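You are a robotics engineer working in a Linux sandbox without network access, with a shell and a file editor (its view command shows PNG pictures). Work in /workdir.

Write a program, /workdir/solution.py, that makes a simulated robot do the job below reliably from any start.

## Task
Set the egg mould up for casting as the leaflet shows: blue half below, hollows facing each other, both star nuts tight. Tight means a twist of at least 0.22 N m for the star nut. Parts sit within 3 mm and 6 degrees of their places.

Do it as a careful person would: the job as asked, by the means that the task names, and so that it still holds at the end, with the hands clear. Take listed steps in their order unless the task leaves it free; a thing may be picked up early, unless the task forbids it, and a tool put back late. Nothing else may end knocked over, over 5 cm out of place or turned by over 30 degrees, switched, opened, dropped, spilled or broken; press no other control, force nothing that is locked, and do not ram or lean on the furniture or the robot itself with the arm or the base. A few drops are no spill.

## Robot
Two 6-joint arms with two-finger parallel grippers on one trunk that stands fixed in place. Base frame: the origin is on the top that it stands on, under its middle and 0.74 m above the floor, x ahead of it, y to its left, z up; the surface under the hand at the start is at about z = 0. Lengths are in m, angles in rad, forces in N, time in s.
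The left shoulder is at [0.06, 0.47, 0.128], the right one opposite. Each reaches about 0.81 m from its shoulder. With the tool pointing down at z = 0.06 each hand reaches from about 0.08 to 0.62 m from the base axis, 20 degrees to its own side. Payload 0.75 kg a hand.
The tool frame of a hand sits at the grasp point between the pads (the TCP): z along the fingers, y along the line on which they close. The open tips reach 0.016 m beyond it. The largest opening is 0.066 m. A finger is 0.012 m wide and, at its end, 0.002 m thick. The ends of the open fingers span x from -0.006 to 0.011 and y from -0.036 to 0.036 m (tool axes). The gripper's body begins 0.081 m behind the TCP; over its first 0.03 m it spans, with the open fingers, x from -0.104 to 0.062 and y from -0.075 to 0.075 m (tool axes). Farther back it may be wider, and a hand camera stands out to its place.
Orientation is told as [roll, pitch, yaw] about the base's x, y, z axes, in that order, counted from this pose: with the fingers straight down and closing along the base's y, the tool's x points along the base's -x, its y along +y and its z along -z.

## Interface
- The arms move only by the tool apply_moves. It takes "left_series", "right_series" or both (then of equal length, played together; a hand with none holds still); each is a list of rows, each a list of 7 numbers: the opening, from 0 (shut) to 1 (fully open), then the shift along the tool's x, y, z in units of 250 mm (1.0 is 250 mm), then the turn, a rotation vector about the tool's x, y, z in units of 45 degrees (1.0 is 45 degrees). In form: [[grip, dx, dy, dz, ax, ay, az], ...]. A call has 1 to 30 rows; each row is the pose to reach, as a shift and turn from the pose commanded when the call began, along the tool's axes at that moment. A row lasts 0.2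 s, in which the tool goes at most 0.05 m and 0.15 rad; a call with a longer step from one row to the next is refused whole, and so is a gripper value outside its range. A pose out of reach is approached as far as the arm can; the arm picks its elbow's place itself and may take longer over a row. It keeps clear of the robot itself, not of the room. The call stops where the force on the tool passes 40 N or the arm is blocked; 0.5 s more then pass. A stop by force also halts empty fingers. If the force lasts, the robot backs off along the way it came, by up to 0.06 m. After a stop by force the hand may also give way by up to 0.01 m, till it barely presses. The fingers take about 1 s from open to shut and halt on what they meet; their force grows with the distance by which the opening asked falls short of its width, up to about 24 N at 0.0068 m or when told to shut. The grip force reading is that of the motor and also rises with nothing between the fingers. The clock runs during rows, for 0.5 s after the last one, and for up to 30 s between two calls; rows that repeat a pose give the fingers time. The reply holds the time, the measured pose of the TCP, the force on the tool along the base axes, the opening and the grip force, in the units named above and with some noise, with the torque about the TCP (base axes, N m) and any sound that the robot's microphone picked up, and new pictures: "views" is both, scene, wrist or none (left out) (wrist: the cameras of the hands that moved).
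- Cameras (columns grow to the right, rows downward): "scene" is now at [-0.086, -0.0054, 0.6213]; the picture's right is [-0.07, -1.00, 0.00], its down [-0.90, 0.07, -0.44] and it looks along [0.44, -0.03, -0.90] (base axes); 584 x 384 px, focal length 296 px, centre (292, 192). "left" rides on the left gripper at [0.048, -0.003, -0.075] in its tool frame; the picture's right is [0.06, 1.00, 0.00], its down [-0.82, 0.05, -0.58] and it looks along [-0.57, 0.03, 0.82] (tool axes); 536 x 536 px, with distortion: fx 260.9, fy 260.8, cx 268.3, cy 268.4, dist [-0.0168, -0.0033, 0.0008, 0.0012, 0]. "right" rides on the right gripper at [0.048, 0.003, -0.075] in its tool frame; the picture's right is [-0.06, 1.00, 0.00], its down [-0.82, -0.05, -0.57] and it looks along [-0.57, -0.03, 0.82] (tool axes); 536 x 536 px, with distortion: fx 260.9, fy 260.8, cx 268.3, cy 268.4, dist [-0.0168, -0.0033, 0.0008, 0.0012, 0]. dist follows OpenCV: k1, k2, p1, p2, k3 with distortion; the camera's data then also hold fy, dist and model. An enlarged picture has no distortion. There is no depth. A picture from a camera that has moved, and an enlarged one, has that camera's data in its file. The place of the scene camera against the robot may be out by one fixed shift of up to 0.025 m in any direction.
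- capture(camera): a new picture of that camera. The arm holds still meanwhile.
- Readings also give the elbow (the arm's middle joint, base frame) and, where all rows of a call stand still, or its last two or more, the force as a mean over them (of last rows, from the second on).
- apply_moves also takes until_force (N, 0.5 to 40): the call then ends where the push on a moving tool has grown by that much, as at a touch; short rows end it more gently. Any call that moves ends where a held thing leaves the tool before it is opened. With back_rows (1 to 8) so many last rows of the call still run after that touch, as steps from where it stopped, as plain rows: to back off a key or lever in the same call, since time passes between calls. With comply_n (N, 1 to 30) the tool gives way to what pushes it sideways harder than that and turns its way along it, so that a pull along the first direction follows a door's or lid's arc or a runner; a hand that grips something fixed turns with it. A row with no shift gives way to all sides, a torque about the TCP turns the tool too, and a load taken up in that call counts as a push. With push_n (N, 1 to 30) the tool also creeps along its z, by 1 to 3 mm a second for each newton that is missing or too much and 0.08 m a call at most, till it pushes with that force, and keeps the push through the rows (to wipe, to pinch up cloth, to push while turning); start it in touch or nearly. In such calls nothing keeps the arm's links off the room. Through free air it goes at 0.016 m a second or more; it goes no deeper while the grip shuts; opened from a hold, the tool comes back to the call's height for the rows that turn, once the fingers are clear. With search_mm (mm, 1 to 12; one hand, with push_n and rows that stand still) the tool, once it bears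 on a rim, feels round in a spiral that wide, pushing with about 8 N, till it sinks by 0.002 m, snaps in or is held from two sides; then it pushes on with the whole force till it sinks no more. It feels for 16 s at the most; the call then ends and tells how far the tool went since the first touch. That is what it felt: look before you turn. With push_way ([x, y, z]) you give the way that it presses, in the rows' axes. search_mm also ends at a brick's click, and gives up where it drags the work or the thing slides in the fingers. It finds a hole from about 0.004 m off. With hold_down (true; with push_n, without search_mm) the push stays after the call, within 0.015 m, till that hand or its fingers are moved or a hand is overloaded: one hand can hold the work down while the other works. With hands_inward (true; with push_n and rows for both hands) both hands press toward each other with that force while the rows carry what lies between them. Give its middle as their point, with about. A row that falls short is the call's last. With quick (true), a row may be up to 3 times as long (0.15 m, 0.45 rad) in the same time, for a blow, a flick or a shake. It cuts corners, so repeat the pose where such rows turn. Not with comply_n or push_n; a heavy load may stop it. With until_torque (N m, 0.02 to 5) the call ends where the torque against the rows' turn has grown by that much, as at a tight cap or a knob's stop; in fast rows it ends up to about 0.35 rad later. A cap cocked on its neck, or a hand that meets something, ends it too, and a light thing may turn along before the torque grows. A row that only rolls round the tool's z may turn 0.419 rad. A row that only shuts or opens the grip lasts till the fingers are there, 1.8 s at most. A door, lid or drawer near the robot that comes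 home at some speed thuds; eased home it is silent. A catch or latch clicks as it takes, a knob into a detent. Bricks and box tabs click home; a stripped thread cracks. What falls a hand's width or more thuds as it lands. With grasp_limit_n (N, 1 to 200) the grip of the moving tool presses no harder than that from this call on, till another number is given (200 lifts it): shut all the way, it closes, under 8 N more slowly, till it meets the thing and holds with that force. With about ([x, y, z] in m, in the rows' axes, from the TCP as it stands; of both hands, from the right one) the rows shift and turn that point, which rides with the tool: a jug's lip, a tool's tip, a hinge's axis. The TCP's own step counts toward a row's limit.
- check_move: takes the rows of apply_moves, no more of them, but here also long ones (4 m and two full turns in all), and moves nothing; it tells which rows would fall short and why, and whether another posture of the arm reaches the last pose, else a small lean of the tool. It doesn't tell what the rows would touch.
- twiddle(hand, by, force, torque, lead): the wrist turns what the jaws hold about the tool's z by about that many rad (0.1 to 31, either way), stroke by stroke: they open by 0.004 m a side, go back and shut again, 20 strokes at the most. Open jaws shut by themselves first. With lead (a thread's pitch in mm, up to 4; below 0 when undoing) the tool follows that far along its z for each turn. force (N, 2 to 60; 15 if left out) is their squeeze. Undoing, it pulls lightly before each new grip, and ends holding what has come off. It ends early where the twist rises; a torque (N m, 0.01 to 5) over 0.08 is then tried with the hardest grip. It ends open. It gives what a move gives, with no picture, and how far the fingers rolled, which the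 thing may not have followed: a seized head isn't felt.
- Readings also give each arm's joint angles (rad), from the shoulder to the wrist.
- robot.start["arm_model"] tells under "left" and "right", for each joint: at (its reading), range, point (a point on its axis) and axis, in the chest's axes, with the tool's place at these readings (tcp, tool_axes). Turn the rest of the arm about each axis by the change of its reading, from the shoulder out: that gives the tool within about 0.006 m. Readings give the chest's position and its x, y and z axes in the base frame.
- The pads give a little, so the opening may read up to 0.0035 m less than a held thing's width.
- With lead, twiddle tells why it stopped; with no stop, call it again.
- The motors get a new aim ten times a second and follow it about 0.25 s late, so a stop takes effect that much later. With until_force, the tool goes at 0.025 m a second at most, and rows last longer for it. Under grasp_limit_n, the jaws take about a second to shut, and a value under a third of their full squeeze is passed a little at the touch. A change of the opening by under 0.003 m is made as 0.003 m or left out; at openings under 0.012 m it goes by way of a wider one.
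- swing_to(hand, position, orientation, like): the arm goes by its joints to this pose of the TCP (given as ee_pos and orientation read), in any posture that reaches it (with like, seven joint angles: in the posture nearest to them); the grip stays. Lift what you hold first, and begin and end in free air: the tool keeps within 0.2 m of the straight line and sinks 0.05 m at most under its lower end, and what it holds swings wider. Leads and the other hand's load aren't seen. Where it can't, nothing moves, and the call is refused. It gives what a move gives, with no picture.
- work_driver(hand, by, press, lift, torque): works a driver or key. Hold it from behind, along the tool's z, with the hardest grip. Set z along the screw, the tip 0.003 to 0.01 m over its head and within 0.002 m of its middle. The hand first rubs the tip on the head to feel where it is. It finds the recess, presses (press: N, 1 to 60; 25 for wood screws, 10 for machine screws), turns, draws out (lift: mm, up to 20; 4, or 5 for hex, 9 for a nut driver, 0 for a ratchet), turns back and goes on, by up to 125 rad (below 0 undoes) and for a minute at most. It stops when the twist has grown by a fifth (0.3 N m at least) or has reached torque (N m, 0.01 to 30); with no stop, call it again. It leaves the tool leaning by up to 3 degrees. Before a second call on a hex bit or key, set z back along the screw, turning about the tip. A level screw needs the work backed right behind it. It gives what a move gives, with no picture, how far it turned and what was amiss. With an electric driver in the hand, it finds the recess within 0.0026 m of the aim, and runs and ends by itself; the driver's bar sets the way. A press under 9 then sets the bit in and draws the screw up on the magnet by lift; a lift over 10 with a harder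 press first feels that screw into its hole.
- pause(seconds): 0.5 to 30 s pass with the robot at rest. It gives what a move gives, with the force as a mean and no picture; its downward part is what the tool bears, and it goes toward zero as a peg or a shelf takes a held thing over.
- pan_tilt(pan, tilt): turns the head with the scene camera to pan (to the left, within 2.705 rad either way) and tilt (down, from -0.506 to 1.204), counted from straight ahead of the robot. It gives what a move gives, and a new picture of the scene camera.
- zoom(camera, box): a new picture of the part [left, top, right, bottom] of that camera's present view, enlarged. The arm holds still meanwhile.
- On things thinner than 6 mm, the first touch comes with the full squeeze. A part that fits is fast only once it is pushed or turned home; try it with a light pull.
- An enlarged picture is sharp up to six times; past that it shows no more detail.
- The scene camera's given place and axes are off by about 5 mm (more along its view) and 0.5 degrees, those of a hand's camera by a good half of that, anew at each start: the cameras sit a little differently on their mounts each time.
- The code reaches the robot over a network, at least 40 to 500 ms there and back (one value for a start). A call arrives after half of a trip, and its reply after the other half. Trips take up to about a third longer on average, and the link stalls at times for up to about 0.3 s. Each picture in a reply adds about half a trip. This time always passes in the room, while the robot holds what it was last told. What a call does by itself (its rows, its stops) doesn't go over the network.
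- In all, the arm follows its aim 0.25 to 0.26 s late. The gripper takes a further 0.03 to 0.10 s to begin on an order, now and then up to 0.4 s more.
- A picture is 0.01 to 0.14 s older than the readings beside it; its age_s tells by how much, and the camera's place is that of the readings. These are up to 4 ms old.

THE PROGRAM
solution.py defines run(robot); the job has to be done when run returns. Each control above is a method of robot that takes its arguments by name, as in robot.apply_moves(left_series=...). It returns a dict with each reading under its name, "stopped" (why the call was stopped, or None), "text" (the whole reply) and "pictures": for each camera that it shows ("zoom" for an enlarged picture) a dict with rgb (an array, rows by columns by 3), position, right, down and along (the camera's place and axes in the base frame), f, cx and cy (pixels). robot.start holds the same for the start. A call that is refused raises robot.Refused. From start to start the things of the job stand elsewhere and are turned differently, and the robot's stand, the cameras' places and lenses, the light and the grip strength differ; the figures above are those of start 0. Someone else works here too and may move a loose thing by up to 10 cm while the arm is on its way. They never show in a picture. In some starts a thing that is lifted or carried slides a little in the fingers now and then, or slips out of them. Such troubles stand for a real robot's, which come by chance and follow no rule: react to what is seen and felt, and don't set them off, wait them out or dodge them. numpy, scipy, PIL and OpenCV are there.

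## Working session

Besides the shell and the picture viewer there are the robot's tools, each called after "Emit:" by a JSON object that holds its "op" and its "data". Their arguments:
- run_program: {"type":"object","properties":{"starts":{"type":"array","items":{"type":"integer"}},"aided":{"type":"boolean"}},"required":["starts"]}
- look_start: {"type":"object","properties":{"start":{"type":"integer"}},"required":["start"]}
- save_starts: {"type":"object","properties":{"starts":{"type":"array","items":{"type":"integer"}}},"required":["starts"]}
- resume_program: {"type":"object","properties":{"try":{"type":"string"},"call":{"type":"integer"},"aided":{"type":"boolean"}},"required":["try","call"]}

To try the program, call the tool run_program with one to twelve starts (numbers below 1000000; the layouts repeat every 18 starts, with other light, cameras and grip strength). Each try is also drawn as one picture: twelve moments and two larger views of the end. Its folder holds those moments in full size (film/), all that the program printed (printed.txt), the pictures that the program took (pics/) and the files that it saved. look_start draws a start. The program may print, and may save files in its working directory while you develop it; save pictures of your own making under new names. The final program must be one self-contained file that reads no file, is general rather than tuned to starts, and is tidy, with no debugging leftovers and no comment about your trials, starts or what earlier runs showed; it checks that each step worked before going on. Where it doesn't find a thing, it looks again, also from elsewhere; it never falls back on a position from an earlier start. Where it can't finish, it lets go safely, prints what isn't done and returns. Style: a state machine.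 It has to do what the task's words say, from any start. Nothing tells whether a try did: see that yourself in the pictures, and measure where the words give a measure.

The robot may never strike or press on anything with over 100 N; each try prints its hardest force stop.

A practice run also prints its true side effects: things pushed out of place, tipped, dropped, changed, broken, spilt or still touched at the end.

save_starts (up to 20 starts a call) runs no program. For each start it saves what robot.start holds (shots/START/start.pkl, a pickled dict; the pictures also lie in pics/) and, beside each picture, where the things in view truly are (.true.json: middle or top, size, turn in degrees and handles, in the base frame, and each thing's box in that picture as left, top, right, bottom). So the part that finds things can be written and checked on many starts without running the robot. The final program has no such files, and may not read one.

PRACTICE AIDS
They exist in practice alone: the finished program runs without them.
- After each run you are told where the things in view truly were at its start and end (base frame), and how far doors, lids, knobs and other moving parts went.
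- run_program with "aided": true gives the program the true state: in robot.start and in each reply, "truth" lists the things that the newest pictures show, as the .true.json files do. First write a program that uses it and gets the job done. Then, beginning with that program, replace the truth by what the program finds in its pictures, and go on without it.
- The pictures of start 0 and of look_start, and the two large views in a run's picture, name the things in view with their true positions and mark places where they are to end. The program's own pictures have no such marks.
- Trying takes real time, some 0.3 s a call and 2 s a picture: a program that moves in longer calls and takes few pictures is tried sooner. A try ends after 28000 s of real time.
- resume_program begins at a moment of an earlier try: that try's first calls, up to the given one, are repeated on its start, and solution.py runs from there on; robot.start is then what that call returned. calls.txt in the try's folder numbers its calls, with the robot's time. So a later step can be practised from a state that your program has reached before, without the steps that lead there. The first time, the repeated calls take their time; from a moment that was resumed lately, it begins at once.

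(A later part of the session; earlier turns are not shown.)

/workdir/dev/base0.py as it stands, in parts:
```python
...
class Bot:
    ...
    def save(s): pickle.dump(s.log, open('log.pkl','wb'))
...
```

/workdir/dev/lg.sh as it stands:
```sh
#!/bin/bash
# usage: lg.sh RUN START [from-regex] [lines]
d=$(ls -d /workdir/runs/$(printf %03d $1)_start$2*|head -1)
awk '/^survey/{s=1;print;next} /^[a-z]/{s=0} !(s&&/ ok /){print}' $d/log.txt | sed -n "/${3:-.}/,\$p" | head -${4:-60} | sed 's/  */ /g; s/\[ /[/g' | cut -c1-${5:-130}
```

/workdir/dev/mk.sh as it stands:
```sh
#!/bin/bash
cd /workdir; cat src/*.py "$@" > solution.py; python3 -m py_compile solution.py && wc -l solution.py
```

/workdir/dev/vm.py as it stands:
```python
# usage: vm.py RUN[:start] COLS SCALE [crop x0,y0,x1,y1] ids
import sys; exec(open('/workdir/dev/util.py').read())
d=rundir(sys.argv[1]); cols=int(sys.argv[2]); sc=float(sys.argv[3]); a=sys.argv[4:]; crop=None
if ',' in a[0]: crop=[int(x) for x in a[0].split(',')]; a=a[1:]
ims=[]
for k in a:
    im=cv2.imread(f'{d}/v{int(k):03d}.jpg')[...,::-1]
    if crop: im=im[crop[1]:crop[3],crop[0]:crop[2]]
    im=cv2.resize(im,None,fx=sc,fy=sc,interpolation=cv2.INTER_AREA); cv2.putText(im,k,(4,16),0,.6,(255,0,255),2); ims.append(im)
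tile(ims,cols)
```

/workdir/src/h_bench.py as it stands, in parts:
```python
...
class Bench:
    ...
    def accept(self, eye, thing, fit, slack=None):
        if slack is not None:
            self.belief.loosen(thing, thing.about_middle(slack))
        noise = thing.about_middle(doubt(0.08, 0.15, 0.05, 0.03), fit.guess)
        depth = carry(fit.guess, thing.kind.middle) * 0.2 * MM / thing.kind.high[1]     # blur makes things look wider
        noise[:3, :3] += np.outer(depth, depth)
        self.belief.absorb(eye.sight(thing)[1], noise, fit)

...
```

Emit:
{"op": "run_program", "data": {"starts": [0,12]}}

```text
start 0: the program crashed; ended at 9 s after 9 calls; force stops 0; side effects: none; picture: runs/013_start0/film.png
truly, at the start (base frame, m): lower mould half middle [0.22, 0.339, 0.011], turned -154.0 degrees; upper mould half middle [0.284, 0.201, 0.011], turned 14.0 degrees; clamp plate middle [0.43, -0.019, 0.005], turned -91.0 degrees; guide pin middle [0.281, -0.234, 0.03], turned -90.0 degrees; mould jacket middle [0.489, 0.295, 0.011], turned 0.0 degrees; spacer middle [0.171, -0.001, 0.005], turned -167.0 degrees; core pin middle [0.203, -0.063, 0.007], turned 72.0 degrees; pouring spout middle [0.183, -0.176, 0.025], turned -179.0 degrees; guide pin middle [0.335, -0.234, 0.03], turned -90.0 degrees; mould jacket middle [0.446, -0.356, 0.011], turned 90.0 degrees; spacer middle [0.091, -0.03, 0.005], turned 174.0 degrees; core pin middle [0.173, -0.281, 0.007], turned -112.0 degrees; pouring spout middle [0.371, -0.455, 0.025], turned 31.0 degrees; star nut middle [0.187, 0.117, 0.009], turned 19.0 degrees; star nut middle [0.091, -0.156, 0.009], turned -68.0 degrees; mould base middle [0.323, -0.012, 0.049], turned -90.0 degrees
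truly, at the end (base frame, m): lower mould half middle [0.22, 0.339, 0.011], turned -154.0 degrees; upper mould half middle [0.284, 0.201, 0.011], turned 14.0 degrees; clamp plate middle [0.43, -0.019, 0.005], turned -91.0 degrees; guide pin middle [0.281, -0.234, 0.03], turned -90.0 degrees; mould jacket middle [0.489, 0.295, 0.011], turned 0.0 degrees; spacer middle [0.171, -0.001, 0.005], turned -167.0 degrees; core pin middle [0.203, -0.063, 0.007], turned 72.0 degrees; pouring spout middle [0.183, -0.176, 0.025], turned -179.0 degrees; guide pin middle [0.335, -0.234, 0.03], turned -90.0 degrees; mould jacket middle [0.446, -0.356, 0.011], turned 90.0 degrees; spacer middle [0.091, -0.03, 0.005], turned 174.0 degrees; core pin middle [0.173, -0.281, 0.007], turned -112.0 degrees; pouring spout middle [0.371, -0.455, 0.025], turned 31.0 degrees; star nut middle [0.187, 0.117, 0.009], turned 19.0 degrees; star nut middle [0.091, -0.156, 0.009], turned -68.0 degrees; short clock hand middle [0.273, 0.602, 0.005], turned -90.0 degrees
  r = _umath_linalg.det(a, signature=signature)
Traceback (most recent call last):
  File "solution.py", line 1619, in run
    else: _run(_R(robot))
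          ~~~~^^^^^^^^^^^
  File "solution.py", line 1518, in run
    Job(robot).run()
    ~~~~~~~~~~~~~~^^
  File "solution.py", line 1330, in run
    state = state()
  File "solution.py", line 1567, in g
    try: return f(s,*a,**k)
                ~^^^^^^^^^^
  File "solution.py", line 1375, in survey
    self.bench.survey(self.bench.head_eye())
    ~~~~~~~~~~~~~~~~~^^^^^^^^^^^^^^^^^^^^^^^
  File "solution.py", line 1116, in survey
    self.locate(eye, thing, guesses)
    ~~~~~~~~~~~^^^^^^^^^^^^^^^^^^^^^
  File "solution.py", line 1103, in locate
    thing.found = self.observe(eye, thing)
                  ~~~~~~~~~~~~^^^^^^^^^^^^
  File "solution.py", line 1545, in _o
    R=eye.place()[:3,:3] if not t.arm else t.arm.mount[:3,:3]
      ~~~~~~~~~^^
  File "solution.py", line 1061, in <lambda>
    return Eye(view, lambda: nudge(view.given, self.head.value()), [self.head], view.given[:3, 3])
                                               ~~~~~~~~~~~~~~~^^
  File "solution.py", line 671, in value
    return gap(self.pose, ORIGIN)
  File "solution.py", line 50, in gap
    return np.r_[A[:3, 3] - B[:3, 3], rotvec(A[:3, :3] @ B[:3, :3].T)]
                                      ~~~~~~^^^^^^^^^^^^^^^^^^^^^^^^^
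  File "solution.py", line 20, in rotvec
    return Rotation.from_matrix(R).as_rotvec()
           ~~~~~~~~~~~~~~~~~~~~^^^
  File "scipy/spatial/transform/_rotation.pyx", line 1159, in scipy.spatial.transform._rotation.Rotation.from_matrix
numpy.linalg.LinAlgError: SVD did not converge

start 12: the program crashed; ended at 8 s after 9 calls; force stops 0; side effects: none; picture: runs/013_start12/film.png
truly, at the start (base frame, m): lower mould half middle [0.091, 0.14, 0.011], turned -96.0 degrees; upper mould half middle [0.307, 0.224, 0.011], turned -101.0 degrees; clamp plate middle [0.444, -0.19, 0.005], turned -88.0 degrees; guide pin middle [0.287, -0.337, 0.03], turned -91.0 degrees; mould jacket middle [0.462, 0.258, 0.011], turned -173.0 degrees; spacer middle [0.114, -0.083, 0.005], turned 41.0 degrees; core pin middle [0.071, -0.344, 0.007], turned -99.0 degrees; pouring spout middle [0.188, -0.22, 0.025], turned 175.0 degrees; guide pin middle [0.341, -0.338, 0.03], turned -91.0 degrees; mould jacket middle [0.499, -0.487, 0.011], turned -126.0 degrees; spacer middle [0.172, -0.031, 0.005], turned -53.0 degrees; core pin middle [0.211, -0.317, 0.007], turned -39.0 degrees; pouring spout middle [0.478, -0.257, 0.025], turned 87.0 degrees; star nut middle [0.56, 0.135, 0.009], turned 31.0 degrees; star nut middle [0.191, 0.046, 0.009], turned 88.0 degrees; long clock hand middle [0.371, 0.523, 0.005], turned -90.0 degrees
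truly, at the end (base frame, m): lower mould half middle [0.091, 0.14, 0.011], turned -96.0 degrees; upper mould half middle [0.307, 0.224, 0.011], turned -101.0 degrees; clamp plate middle [0.444, -0.19, 0.005], turned -88.0 degrees; guide pin middle [0.287, -0.337, 0.03], turned -91.0 degrees; mould jacket middle [0.462, 0.258, 0.011], turned -173.0 degrees; spacer middle [0.114, -0.083, 0.005], turned 41.0 degrees; core pin middle [0.071, -0.344, 0.007], turned -99.0 degrees; pouring spout middle [0.188, -0.22, 0.025], turned 175.0 degrees; guide pin middle [0.341, -0.338, 0.03], turned -91.0 degrees; mould jacket middle [0.499, -0.487, 0.011], turned -126.0 degrees; spacer middle [0.172, -0.031, 0.005], turned -53.0 degrees; core pin middle [0.211, -0.317, 0.007], turned -39.0 degrees; pouring spout middle [0.478, -0.257, 0.025], turned 87.0 degrees; star nut middle [0.56, 0.135, 0.009], turned 31.0 degrees; star nut middle [0.191, 0.046, 0.009], turned 88.0 degrees; short clock hand middle [0.273, 0.502, 0.005], turned -90.0 degrees
  r = _umath_linalg.det(a, signature=signature)
Traceback (most recent call last):
  File "solution.py", line 1619, in run
    else: _run(_R(robot))
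          ~~~~^^^^^^^^^^^
  File "solution.py", line 1518, in run
    Job(robot).run()
    ~~~~~~~~~~~~~~^^
  File "solution.py", line 1330, in run
    state = state()
  File "solution.py", line 1567, in g
    try: return f(s,*a,**k)
                ~^^^^^^^^^^
  File "solution.py", line 1375, in survey
    self.bench.survey(self.bench.head_eye())
    ~~~~~~~~~~~~~~~~~^^^^^^^^^^^^^^^^^^^^^^^
  File "solution.py", line 1116, in survey
    self.locate(eye, thing, guesses)
    ~~~~~~~~~~~^^^^^^^^^^^^^^^^^^^^^
  File "solution.py", line 1103, in locate
    thing.found = self.observe(eye, thing)
                  ~~~~~~~~~~~~^^^^^^^^^^^^
  File "solution.py", line 1545, in _o
    R=eye.place()[:3,:3] if not t.arm else t.arm.mount[:3,:3]
      ~~~~~~~~~^^
  File "solution.py", line 1061, in <lambda>
    return Eye(view, lambda: nudge(view.given, self.head.value()), [self.head], view.given[:3, 3])
                                               ~~~~~~~~~~~~~~~^^
  File "solution.py", line 671, in value
    return gap(self.pose, ORIGIN)
  File "solution.py", line 50, in gap
    return np.r_[A[:3, 3] - B[:3, 3], rotvec(A[:3, :3] @ B[:3, :3].T)]
                                      ~~~~~~^^^^^^^^^^^^^^^^^^^^^^^^^
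  File "solution.py", line 20, in rotvec
    return Rotation.from_matrix(R).as_rotvec()
           ~~~~~~~~~~~~~~~~~~~~^^^
  File "scipy/spatial/transform/_rotation.pyx", line 1159, in scipy.spatial.transform._rotation.Rotation.from_matrix
numpy.linalg.LinAlgError: SVD did not converge
```

```bash
cd /workdir && sed -i 's|0.2 \* MM / thing.kind.high\[1\]     # blur|0.2 * MM / thing.kind.face.high[1]    # blur|' src/h_bench.py && cat dev/t15.py && time python3 dev/t15.py 0 12 2>&1 | tail; dev/mk.sh dev/log.py
```

```text
UPTO='h'; exec(open('/workdir/dev/fake.py').read())
np.set_printoptions(precision=3)
old=Bench.locate
def loc(s,eye,t,g):
    r=old(s,eye,t,g); sc.append(f'{t.kind.name[:3]}{r*100:.0f}'); return r
Bench.locate=loc
for n in [int(a) for a in sys.argv[1:]] or LAY:
    b=Bench(FakeRobot(n)); t0=time.time(); sc=[]
    b.survey(b.as_eye(sview(n)))
    print(n,f'{time.time()-t0:.1f}s',report(b,n),'leaf',b.leaflet.pose[:2,3],round(np.degrees(heading(b.leaflet.pose))),' '.join(sc))
    pickle.dump([(t.pose,t.found) for t in b.things]+[b.bare],open(f'/workdir/tmp/lay{n}.pkl','wb'))
0 15.0s scale 1.0016 rms 0.5 leaf [ 0.509 -0.035] -89 blu92 pin82 bas82 lea74 pin88 cla89 jac79 jac75 gui69 gui68 spo77 spo60 spa83 spa80 sta76 sta73 cor69 cor69
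12 19.0s scale 1.0012 rms 0.5 leaf [ 0.564 -0.129] -88 blu90 pin92 bas82 lea77 pin92 cla91 jac85 jac77 gui70 gui70 spo71 spo68 spa84 spa83 sta80 sta76 cor66 cor60
1620 solution.py
real	0m34.456s
user	0m47.986s
sys	0m0.188s
```

Emit:
{"op": "run_program", "data": {"starts": [0,12]}}

```text
start 0: the program ran to its end; ended at 81 s after 53 calls; force stops 0; side effects: em guide1 is still touched; em base is still touched; picture: runs/014_start0/film.png
truly, at the start (base frame, m): lower mould half middle [0.22, 0.339, 0.011], turned -154.0 degrees; upper mould half middle [0.284, 0.201, 0.011], turned 14.0 degrees; clamp plate middle [0.43, -0.019, 0.005], turned -91.0 degrees; guide pin middle [0.281, -0.234, 0.03], turned -90.0 degrees; mould jacket middle [0.489, 0.295, 0.011], turned 0.0 degrees; spacer middle [0.171, -0.001, 0.005], turned -167.0 degrees; core pin middle [0.203, -0.063, 0.007], turned 72.0 degrees; pouring spout middle [0.183, -0.176, 0.025], turned -179.0 degrees; guide pin middle [0.335, -0.234, 0.03], turned -90.0 degrees; mould jacket middle [0.446, -0.356, 0.011], turned 90.0 degrees; spacer middle [0.091, -0.03, 0.005], turned 174.0 degrees; core pin middle [0.173, -0.281, 0.007], turned -112.0 degrees; pouring spout middle [0.371, -0.455, 0.025], turned 31.0 degrees; star nut middle [0.187, 0.117, 0.009], turned 19.0 degrees; star nut middle [0.091, -0.156, 0.009], turned -68.0 degrees; mould base middle [0.323, -0.012, 0.049], turned -90.0 degrees
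truly, at the end (base frame, m): lower mould half middle [0.22, 0.339, 0.011], turned -154.0 degrees; upper mould half middle [0.284, 0.201, 0.011], turned 14.0 degrees; clamp plate middle [0.43, -0.019, 0.005], turned -91.0 degrees; guide pin middle [0.281, -0.234, 0.03], turned -90.0 degrees; mould jacket middle [0.489, 0.295, 0.011], turned 0.0 degrees; spacer middle [0.171, -0.001, 0.005], turned -167.0 degrees; core pin middle [0.203, -0.063, 0.007], turned 72.0 degrees; pouring spout middle [0.183, -0.176, 0.025], turned -179.0 degrees; guide pin middle [0.315, -0.092, 0.046], turned -47.0 degrees; mould jacket middle [0.446, -0.356, 0.011], turned 90.0 degrees; spacer middle [0.091, -0.03, 0.005], turned 174.0 degrees; core pin middle [0.173, -0.281, 0.007], turned -112.0 degrees; pouring spout middle [0.371, -0.455, 0.025], turned 31.0 degrees; star nut middle [0.187, 0.117, 0.009], turned 19.0 degrees; star nut middle [0.091, -0.156, 0.009], turned -68.0 degrees; mould base middle [0.324, -0.012, 0.049], turned -90.0 degrees
insert: not home

start 12: the program ran to its end; ended at 145 s after 90 calls; force stops 0; side effects: none; picture: runs/014_start12/film.png
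truly, at the start (base frame, m): lower mould half middle [0.091, 0.14, 0.011], turned -96.0 degrees; upper mould half middle [0.307, 0.224, 0.011], turned -101.0 degrees; clamp plate middle [0.444, -0.19, 0.005], turned -88.0 degrees; guide pin middle [0.287, -0.337, 0.03], turned -91.0 degrees; mould jacket middle [0.462, 0.258, 0.011], turned -173.0 degrees; spacer middle [0.114, -0.083, 0.005], turned 41.0 degrees; core pin middle [0.071, -0.344, 0.007], turned -99.0 degrees; pouring spout middle [0.188, -0.22, 0.025], turned 175.0 degrees; guide pin middle [0.341, -0.338, 0.03], turned -91.0 degrees; mould jacket middle [0.499, -0.487, 0.011], turned -126.0 degrees; spacer middle [0.172, -0.031, 0.005], turned -53.0 degrees; core pin middle [0.211, -0.317, 0.007], turned -39.0 degrees; pouring spout middle [0.478, -0.257, 0.025], turned 87.0 degrees; star nut middle [0.56, 0.135, 0.009], turned 31.0 degrees; star nut middle [0.191, 0.046, 0.009], turned 88.0 degrees; long clock hand middle [0.371, 0.523, 0.005], turned -90.0 degrees
truly, at the end (base frame, m): lower mould half middle [0.093, 0.138, 0.011], turned -92.0 degrees; upper mould half middle [0.307, 0.224, 0.011], turned -101.0 degrees; clamp plate middle [0.444, -0.19, 0.005], turned -88.0 degrees; guide pin middle [0.323, -0.186, 0.034], turned 80.0 degrees; mould jacket middle [0.462, 0.258, 0.011], turned -173.0 degrees; spacer middle [0.114, -0.083, 0.005], turned 41.0 degrees; core pin middle [0.071, -0.344, 0.007], turned -99.0 degrees; pouring spout middle [0.188, -0.22, 0.025], turned 175.0 degrees; mould jacket middle [0.499, -0.487, 0.011], turned -126.0 degrees; core pin middle [0.211, -0.317, 0.007], turned -39.0 degrees; pouring spout middle [0.478, -0.257, 0.025], turned 87.0 degrees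; star nut middle [0.56, 0.135, 0.009], turned 31.0 degrees; short clock hand middle [0.273, 0.502, 0.005], turned -90.0 degrees; hen hour tile middle [0.263, 0.593, 0.007], turned -83.0 degrees; long clock hand middle [0.371, 0.523, 0.005], turned -90.0 degrees; flower tile middle [0.328, 0.593, 0.007], turned -78.0 degrees
grasp: the right arm was stopped: stopped in row 6 (right hand): the held thing left the tool; the commanded pose is now the measured one
```

```bash
cd /workdir && dev/lg.sh 14 0 '^carry' 70 260 | grep -v "plate ok"; echo; dev/lg.sh 14 12 '^carry' 150 260 | grep -v " ok s" | grep -v "^ line.*\]$"
```

```text
carry_over #23 t42
align #25 t46
 v6 base ok s0.52 n66 u4.4 [0.2 -7.3 3.8][-1.5 -0.3 -1.0]
 v6 clamp plate NO s0.19 n103 u0.7 [-0.6 0.1 -0.4][-0.1 0.1 0.1]
 v6 held guide pin ok s0.68 n30 u2.1 [-2.0 1.5 0.3][-1.5 -2.0 0.1]
 line [-1.6 -4.7 -6.7][-1.1 2.0 -1.2] left [1.1 0.8 -0.5][-0.1 0.1 -0.3]
 line [1.1 0.8 -0.5][-0.1 0.1 -0.3] left [1.3 1.1 0.2][0.2 -0.0 0.1]
 line [1.3 1.1 0.2][0.2 -0.0 0.1] left [1.2 -0.1 1.3][0.0 -0.3 -0.1]
 line [1.2 -0.1 1.3][0.0 -0.3 -0.1] left [0.7 0.0 1.0][0.1 0.0 -0.2]
 v7 base ok s0.56 n64 u1.4 [0.6 0.4 0.1][0.0 0.4 -0.2]
 v7 clamp plate NO s0.22 n70 u1.5 [1.2 0.8 0.6][-0.0 -0.1 0.1]
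 v7 held guide pin ok s0.63 n29 u1.2 [-1.4 -0.0 0.6][-0.1 -1.4 -0.2]
 line [1.5 0.3 -3.9][0.8 0.8 -0.6] left [1.6 -1.2 -0.6][-0.2 -0.2 -0.1]
 line [1.6 -1.2 -0.6][-0.2 -0.2 -0.1] left [1.3 -1.1 -0.4][0.1 0.1 0.4]
 line [1.3 -1.1 -0.4][0.1 0.1 0.4] left [1.7 -1.1 0.3][-0.1 -0.0 -0.2]
 line [1.7 -1.1 0.3][-0.1 -0.0 -0.2] left [1.7 -1.1 0.3][-0.1 -0.1 -0.3]
 v8 base ok s0.60 n56 u0.7 [0.4 0.0 -0.1][-0.0 0.0 -0.1]
 v8 clamp plate NO s0.22 n58 u1.6 [1.1 1.4 0.4][-0.1 -0.1 0.2]
 v8 held guide pin ok s0.60 n29 u0.9 [-0.4 0.1 -0.0][-0.2 -0.6 -0.1]
 line [2.0 -1.1 -0.8][0.2 0.3 -0.5] left [2.0 -1.4 -0.6][-0.1 -0.3 -0.2]
 line [2.0 -1.4 -0.6][-0.1 -0.3 -0.2] left [2.0 -1.4 -0.6][-0.1 -0.2 -0.1]
 line [2.0 -1.4 -0.6][-0.1 -0.2 -0.1] left [1.6 0.3 1.0][0.1 -0.1 -0.1]
 line [1.6 0.3 1.0][0.1 -0.1 -0.1] left [1.7 0.1 0.7][0.1 -0.2 -0.1]
 v9 base ok s0.61 n57 u0.9 [0.4 0.4 0.3][0.0 0.1 -0.1]
 v9 clamp plate NO s0.25 n59 u1.7 [-1.5 1.2 -0.0][-0.1 -0.1 0.2]
 v9 held guide pin ok s0.64 n29 u0.4 [-0.4 -0.1 0.1][0.1 -0.5 -0.0]
 line [2.0 0.4 0.9][0.3 -0.0 -0.3] left [2.0 0.1 0.6][0.2 -0.1 -0.0]
 line [2.0 0.1 0.6][0.2 -0.1 -0.0] left [2.0 -0.2 0.8][0.1 -0.2 0.0]
 line [2.0 -0.2 0.8][0.1 -0.2 0.0] left [1.1 -1.5 -0.8][-0.1 -0.1 -0.0]
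 line [1.1 -1.5 -0.8][-0.1 -0.1 -0.0] left [1.1 -1.1 -0.5][-0.1 -0.1 -0.2]
 v10 base ok s0.60 n53 u1.6 [0.9 -0.5 -0.1][-0.1 -0.0 0.2]
 v10 clamp plate NO s0.21 n61 u1.4 [-1.1 1.2 -0.3][-0.0 0.1 0.2]
 v10 held guide pin ok s0.62 n29 u0.4 [-0.1 0.0 -0.2][-0.0 -0.3 -0.0]
 line [2.1 -1.6 -0.6][0.1 -0.0 -0.1] left [2.3 -1.4 1.5][0.2 -0.3 -0.1]
 line [2.3 -1.4 1.5][0.2 -0.3 -0.1] left [2.2 -1.4 1.3][-0.0 -0.1 -0.2]
 line [2.2 -1.4 1.3][-0.0 -0.1 -0.2] left [2.3 -1.5 0.7][0.0 -0.2 -0.3]
 line [2.3 -1.5 0.7][0.0 -0.2 -0.3] left [2.2 -1.6 0.6][0.0 -0.2 -0.2]
insert #50 t76
 line [2.2 -1.6 -10.4][0.0 -0.2 -0.2] left [1.9 -2.1 -3.4][0.0 -0.5 0.1] press
 height 10.4
 height 10.4
 height 10.4
 line [1.9 -2.1 -15.4][0.0 -0.5 0.1] left [1.4 -6.0 -11.4][-1.2 -0.0 0.2] press
 height 6.5
 height 6.5
 height 6.5
 line [1.4 -6.0 -11.4][-1.2 -0.0 0.2] left [1.4 -5.9 -10.7][-1.3 0.0 0.2] press
 height 5.8
 height 5.8
 EXC Trouble('not home')
end 53 80.5

carry_over #20 t42
 CHECK 30 ['row 27, 28, 29, 30 (row 27: joint 6 at its end (1 is at the shoulder); short by 0.003 m and 2.147 rad; another posture of the arm reaches the last pose)']
carry_over #21 t42
align #24 t51
insert #41 t72
 line [-0.0 -0.2 -10.7][-0.3 0.1 0.1] left [0.4 -0.7 -0.3][0.2 -0.0 -0.4] press
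 height 7.3
 height 7.3
 height 7.3
 line [0.4 -0.7 -12.3][0.2 -0.0 -0.4] left [0.1 -3.8 -5.9][-0.7 0.5 -0.2] press
 height 0.9
 height 0.9
 height 0.9
release #43 t76
 fingers 24 -> 23.8 moved [0.0 0.0 0.0][0.1 -0.1 -0.0]
approach #47 t80 right guide pin seat lean 1 [340.2 -339.1 29.9]
 CHECK 30 ['row 27, 28, 29, 30 (row 27: joint 6 at its end (1 is at the shoulder); short by 0.002 m and 1.117 rad; another posture of the arm reaches the last pose)']
approach #48 t80 right guide pin seat lean 1 [340.2 -339.1 29.9]
grasp #51 t84
 fingers 0 -> 8.5 moved [0.0 0.1 0.0][0.0 0.0 0.0]
carry_over #60 t97
align #62 t104
insert #71 t114
 line [0.1 -0.1 -10.1][0.0 0.1 0.0] left [0.6 -1.0 0.3][-0.2 -0.0 -0.2] press
 height 6.8
 height 6.8
 height 6.8
 line [0.6 -1.0 -11.7][-0.2 -0.0 -0.2] left [0.2 -3.0 -7.2][-1.0 0.5 -0.1] press
 height 2.3
 height 2.3
 height 2.3
 line [0.2 -3.0 -7.2][-1.0 0.5 -0.1] left [0.4 -2.9 -7.2][-0.9 0.6 -0.1] press
 height 2.3
 height 2.3
release #74 t119
 fingers 24 -> 24.5 moved [0.3 0.4 0.1][0.2 -0.1 -0.0]
approach #78 t123 right blue half seat lean 20 [91.3 139.7 11.0]
grasp #82 t133
 fingers 0 -> 42.0 moved [-1.1 0.2 -0.1][0.0 0.1 0.0]
 STOPPED apply_moves stopped in row 6 (right hand): the held thing left the tool; the commanded pose is now the measured one
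 EXC Trouble('the right arm was stopped: stopped in row 6 (right hand): the held thing left the tool; the commanded pose is now the measured one')
end 90 144.5
```

```bash
cd /workdir && dev/lg.sh 14 0 '^approach' 32 200; python3 dev/vm.py 14:0 3 0.5 2 4 5 6 8 10
```

```text
approach #9 t8 right guide pin seat lean 0 [328.5 -231.6 30.0]
 v2 base ok s0.95 n28 u3.7 [23.3 15.8 41.2][12.3 -1.5 -4.4]
 v2 pin block NO s0.28 n155 u1.7 [-1.1 0.5 4.6][-0.3 -1.7 -0.2]
 v2 jacket NO s0.35 n104 u2.2 [4.7 2.4 0.8][0.0 1.0 0.5]
 v2 guide pin ok s0.54 n43 u2.7 [-4.5 2.6 -8.7][-1.6 -4.5 -0.5]
 v2 guide pin ok s0.64 n46 u3.2 [5.7 4.0 1.3][-0.2 0.5 0.1]
grasp #12 t29
 line [0.9 -7.7 -31.3][12.0 -3.6 -5.1] left [-0.6 2.2 -0.1][0.3 -0.0 -0.2]
 v3 base ok s0.56 n47 u3.3 [6.1 1.1 -1.6][0.4 0.2 -0.6]
 v3 pin block NO s0.21 n153 u2.7 [0.1 2.6 1.3][0.1 0.6 0.4]
 v3 jacket NO s0.31 n74 u0.6 [-0.1 0.8 0.2][0.0 -0.1 0.0]
 v3 guide pin NO s0.48 n32 u5.1 [-2.7 3.7 1.1][-0.7 -0.3 -0.3]
 v3 guide pin ok s0.54 n38 u3.9 [1.1 4.5 1.3][0.0 0.1 0.0]
 line [3.3 5.9 -4.8][0.0 -0.2 -0.7] left [0.4 2.1 -0.6][0.2 -0.0 -0.2]
 line [0.4 2.1 -0.6][0.2 -0.0 -0.2] left [-0.4 0.4 -0.7][-0.0 0.3 0.2]
 line [-0.4 0.4 -22.7][-0.0 0.3 0.2] left [-0.8 0.4 -1.4][0.1 0.3 0.0]
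 v4 base ok s0.45 n43 u3.1 [1.3 2.8 0.2][0.0 0.2 -0.2]
 v4 pin block NO s0.20 n141 u2.5 [1.9 1.7 0.1][0.1 0.7 0.5]
 v4 jacket NO s0.28 n35 u1.4 [0.2 -1.3 0.8][0.1 0.2 0.0]
 v4 guide pin ok s0.56 n46 u1.6 [1.0 0.1 1.1][-0.3 0.2 0.0]
 line [0.4 1.2 -1.1][-0.3 0.6 -0.1] left [-0.5 0.1 -1.3][-0.2 0.1 0.0]
 line [-0.5 0.1 -1.3][-0.2 0.1 0.0] left [-0.4 -0.0 -1.2][-0.0 0.3 0.2]
 fingers 0 -> 8.9 moved [-0.6 0.1 -0.2][-0.0 0.2 0.0]
 line [0.0 0.0 45.0][0.0 0.0 0.0] left [0.4 -0.0 1.1][0.1 -0.1 0.1]
 v5 base ok s0.58 n61 u3.7 [-2.7 -3.8 -2.5][-0.6 0.4 0.4]
 v5 pin block NO s0.32 n106 u4.5 [4.7 0.6 2.1][-0.5 0.3 0.3]
 v5 jacket NO s0.33 n85 u3.7 [2.0 -3.3 4.5][-0.1 -0.9 0.0]
 v5 guide pin ok s0.52 n42 u3.9 [-1.5 0.2 2.0][-1.7 -0.6 -0.2]
 v5 held guide pin ok s0.57 n29 u1.0 [-1.2 -0.6 -0.5][0.2 -0.8 -0.0]
carry_over #23 t42
align #25 t46
 v6 base ok s0.52 n66 u4.4 [0.2 -7.3 3.8][-1.5 -0.3 -1.0]
```

View /workdir/tmp/a.png

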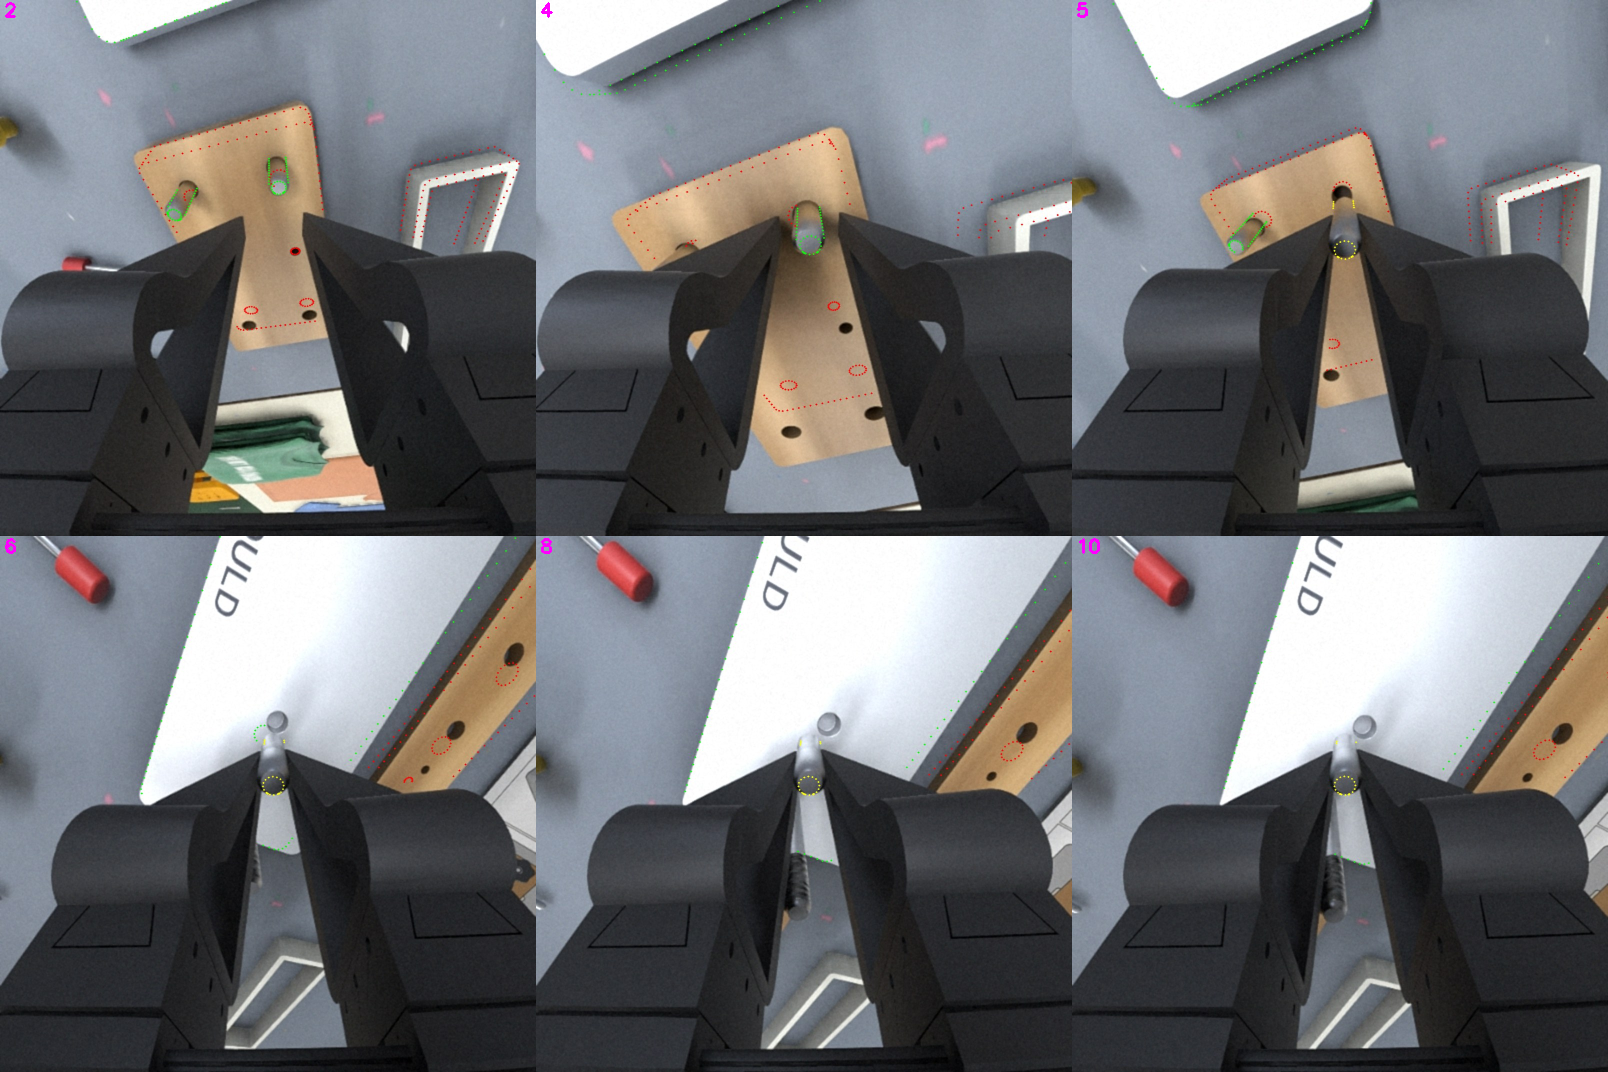

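```bash
cd /workdir && dev/lg.sh 14 12 '^release #43' 8 200;  dev/lg.sh 14 12 '^release #74' 50 200; ls runs/014_start12/*.jpg | tail -1
```

```text
release #43 t76
 fingers 24 -> 23.8 moved [0.0 0.0 0.0][0.1 -0.1 -0.0]
 line [0.0 0.0 30.0][0.0 0.0 0.0] left [-1.1 -0.2 -1.1][0.0 0.0 -0.0]
 v11 base ok s0.83 n175 u0.6 [-0.1 -0.2 0.1][0.0 0.0 0.1]
 v11 clamp plate ok s0.94 n137 u0.7 [0.5 0.1 -0.3][-0.0 -0.0 -0.0]
 v11 guide pin ok s0.72 n48 u1.5 [0.5 1.0 -0.0][-0.1 -0.3 -0.0]
approach #47 t80 right guide pin seat lean 1 [340.2 -339.1 29.9]
 CHECK 30 ['row 27, 28, 29, 30 (row 27: joint 6 at its end (1 is at the shoulder); short by 0.002 m and 1.117 rad; another posture of the arm reaches the last pose)']
release #74 t119
 fingers 24 -> 24.5 moved [0.3 0.4 0.1][0.2 -0.1 -0.0]
 line [0.0 0.0 30.0][0.0 0.0 0.0] left [-0.6 -0.0 -0.3][-0.3 0.2 -0.0]
 v20 base ok s0.86 n198 u0.7 [0.0 -0.1 -0.3][0.1 0.0 0.0]
 v20 clamp plate ok s0.95 n54 u0.5 [-0.3 0.2 0.2][0.0 -0.1 0.0]
 v20 guide pin ok s0.74 n48 u2.7 [0.7 -1.0 0.4][0.1 -0.9 0.0]
approach #78 t123 right blue half seat lean 20 [91.3 139.7 11.0]
 v21 blue half ok s0.98 n134 u1.8 [0.4 -1.9 4.7][-0.2 0.5 -0.0]
grasp #82 t133
 line [3.2 -2.6 -16.8][-0.1 0.5 0.1] left [0.2 0.7 0.3][0.2 0.1 0.1]
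 v22 blue half ok s0.98 n138 u0.7 [-0.1 -0.5 0.8][-0.0 0.1 -0.1]
 line [0.1 0.5 -23.3][0.2 0.1 -0.0] left [0.4 1.5 0.6][0.4 0.1 -0.2]
 v23 blue half ok s0.96 n143 u0.4 [-0.2 -0.0 -0.0][-0.0 0.1 0.0]
 line [0.3 1.5 0.6][0.4 0.2 -0.2] left [-1.3 0.3 0.3][0.1 0.1 0.2]
 line [-1.3 0.3 0.3][0.1 0.1 0.2] left [-0.9 0.2 0.1][0.1 0.1 -0.1]
 fingers 0 -> 42.0 moved [-1.1 0.2 -0.1][0.0 0.1 0.0]
 STOPPED apply_moves stopped in row 6 (right hand): the held thing left the tool; the commanded pose is now the measured one
 EXC Trouble('the right arm was stopped: stopped in row 6 (right hand): the held thing left the tool; the commanded pose is now the measured one')
end 90 144.5
runs/014_start12/v023.jpg
```

```bash
cd /workdir && ls runs/012_start12/film runs/014_start12/film; python3 -c "
from PIL import Image
a=Image.open('runs/012_start12/film.png'); print(a.size)
b=Image.open('runs/014_start12/film.png')
w,h=a.size
c=Image.new('RGB',(w,int(h*0.8)))
c.paste(a.crop((0,int(h*0.6),w,h)),(0,0)); c.paste(b.crop((0,int(h*0.6),w,h)),(0,int(h*0.4))); c.save('tmp/a.png')"
```

```text
runs/012_start12/film:
00_0s.png
01_27s.png
02_40s.png
03_53s.png
04_66s.png
05_76s.png
06_81s.png
07_93s.png
08_107s.png
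09_121s.png
10_134s.png
11_143s.png

runs/014_start12/film:
00_0s.png
01_27s.png
02_33s.png
03_50s.png
04_61s.png
05_74s.png
06_80s.png
07_93s.png
08_110s.png
09_123s.png
10_131s.png
11_145s.png
(1280, 1000)
```

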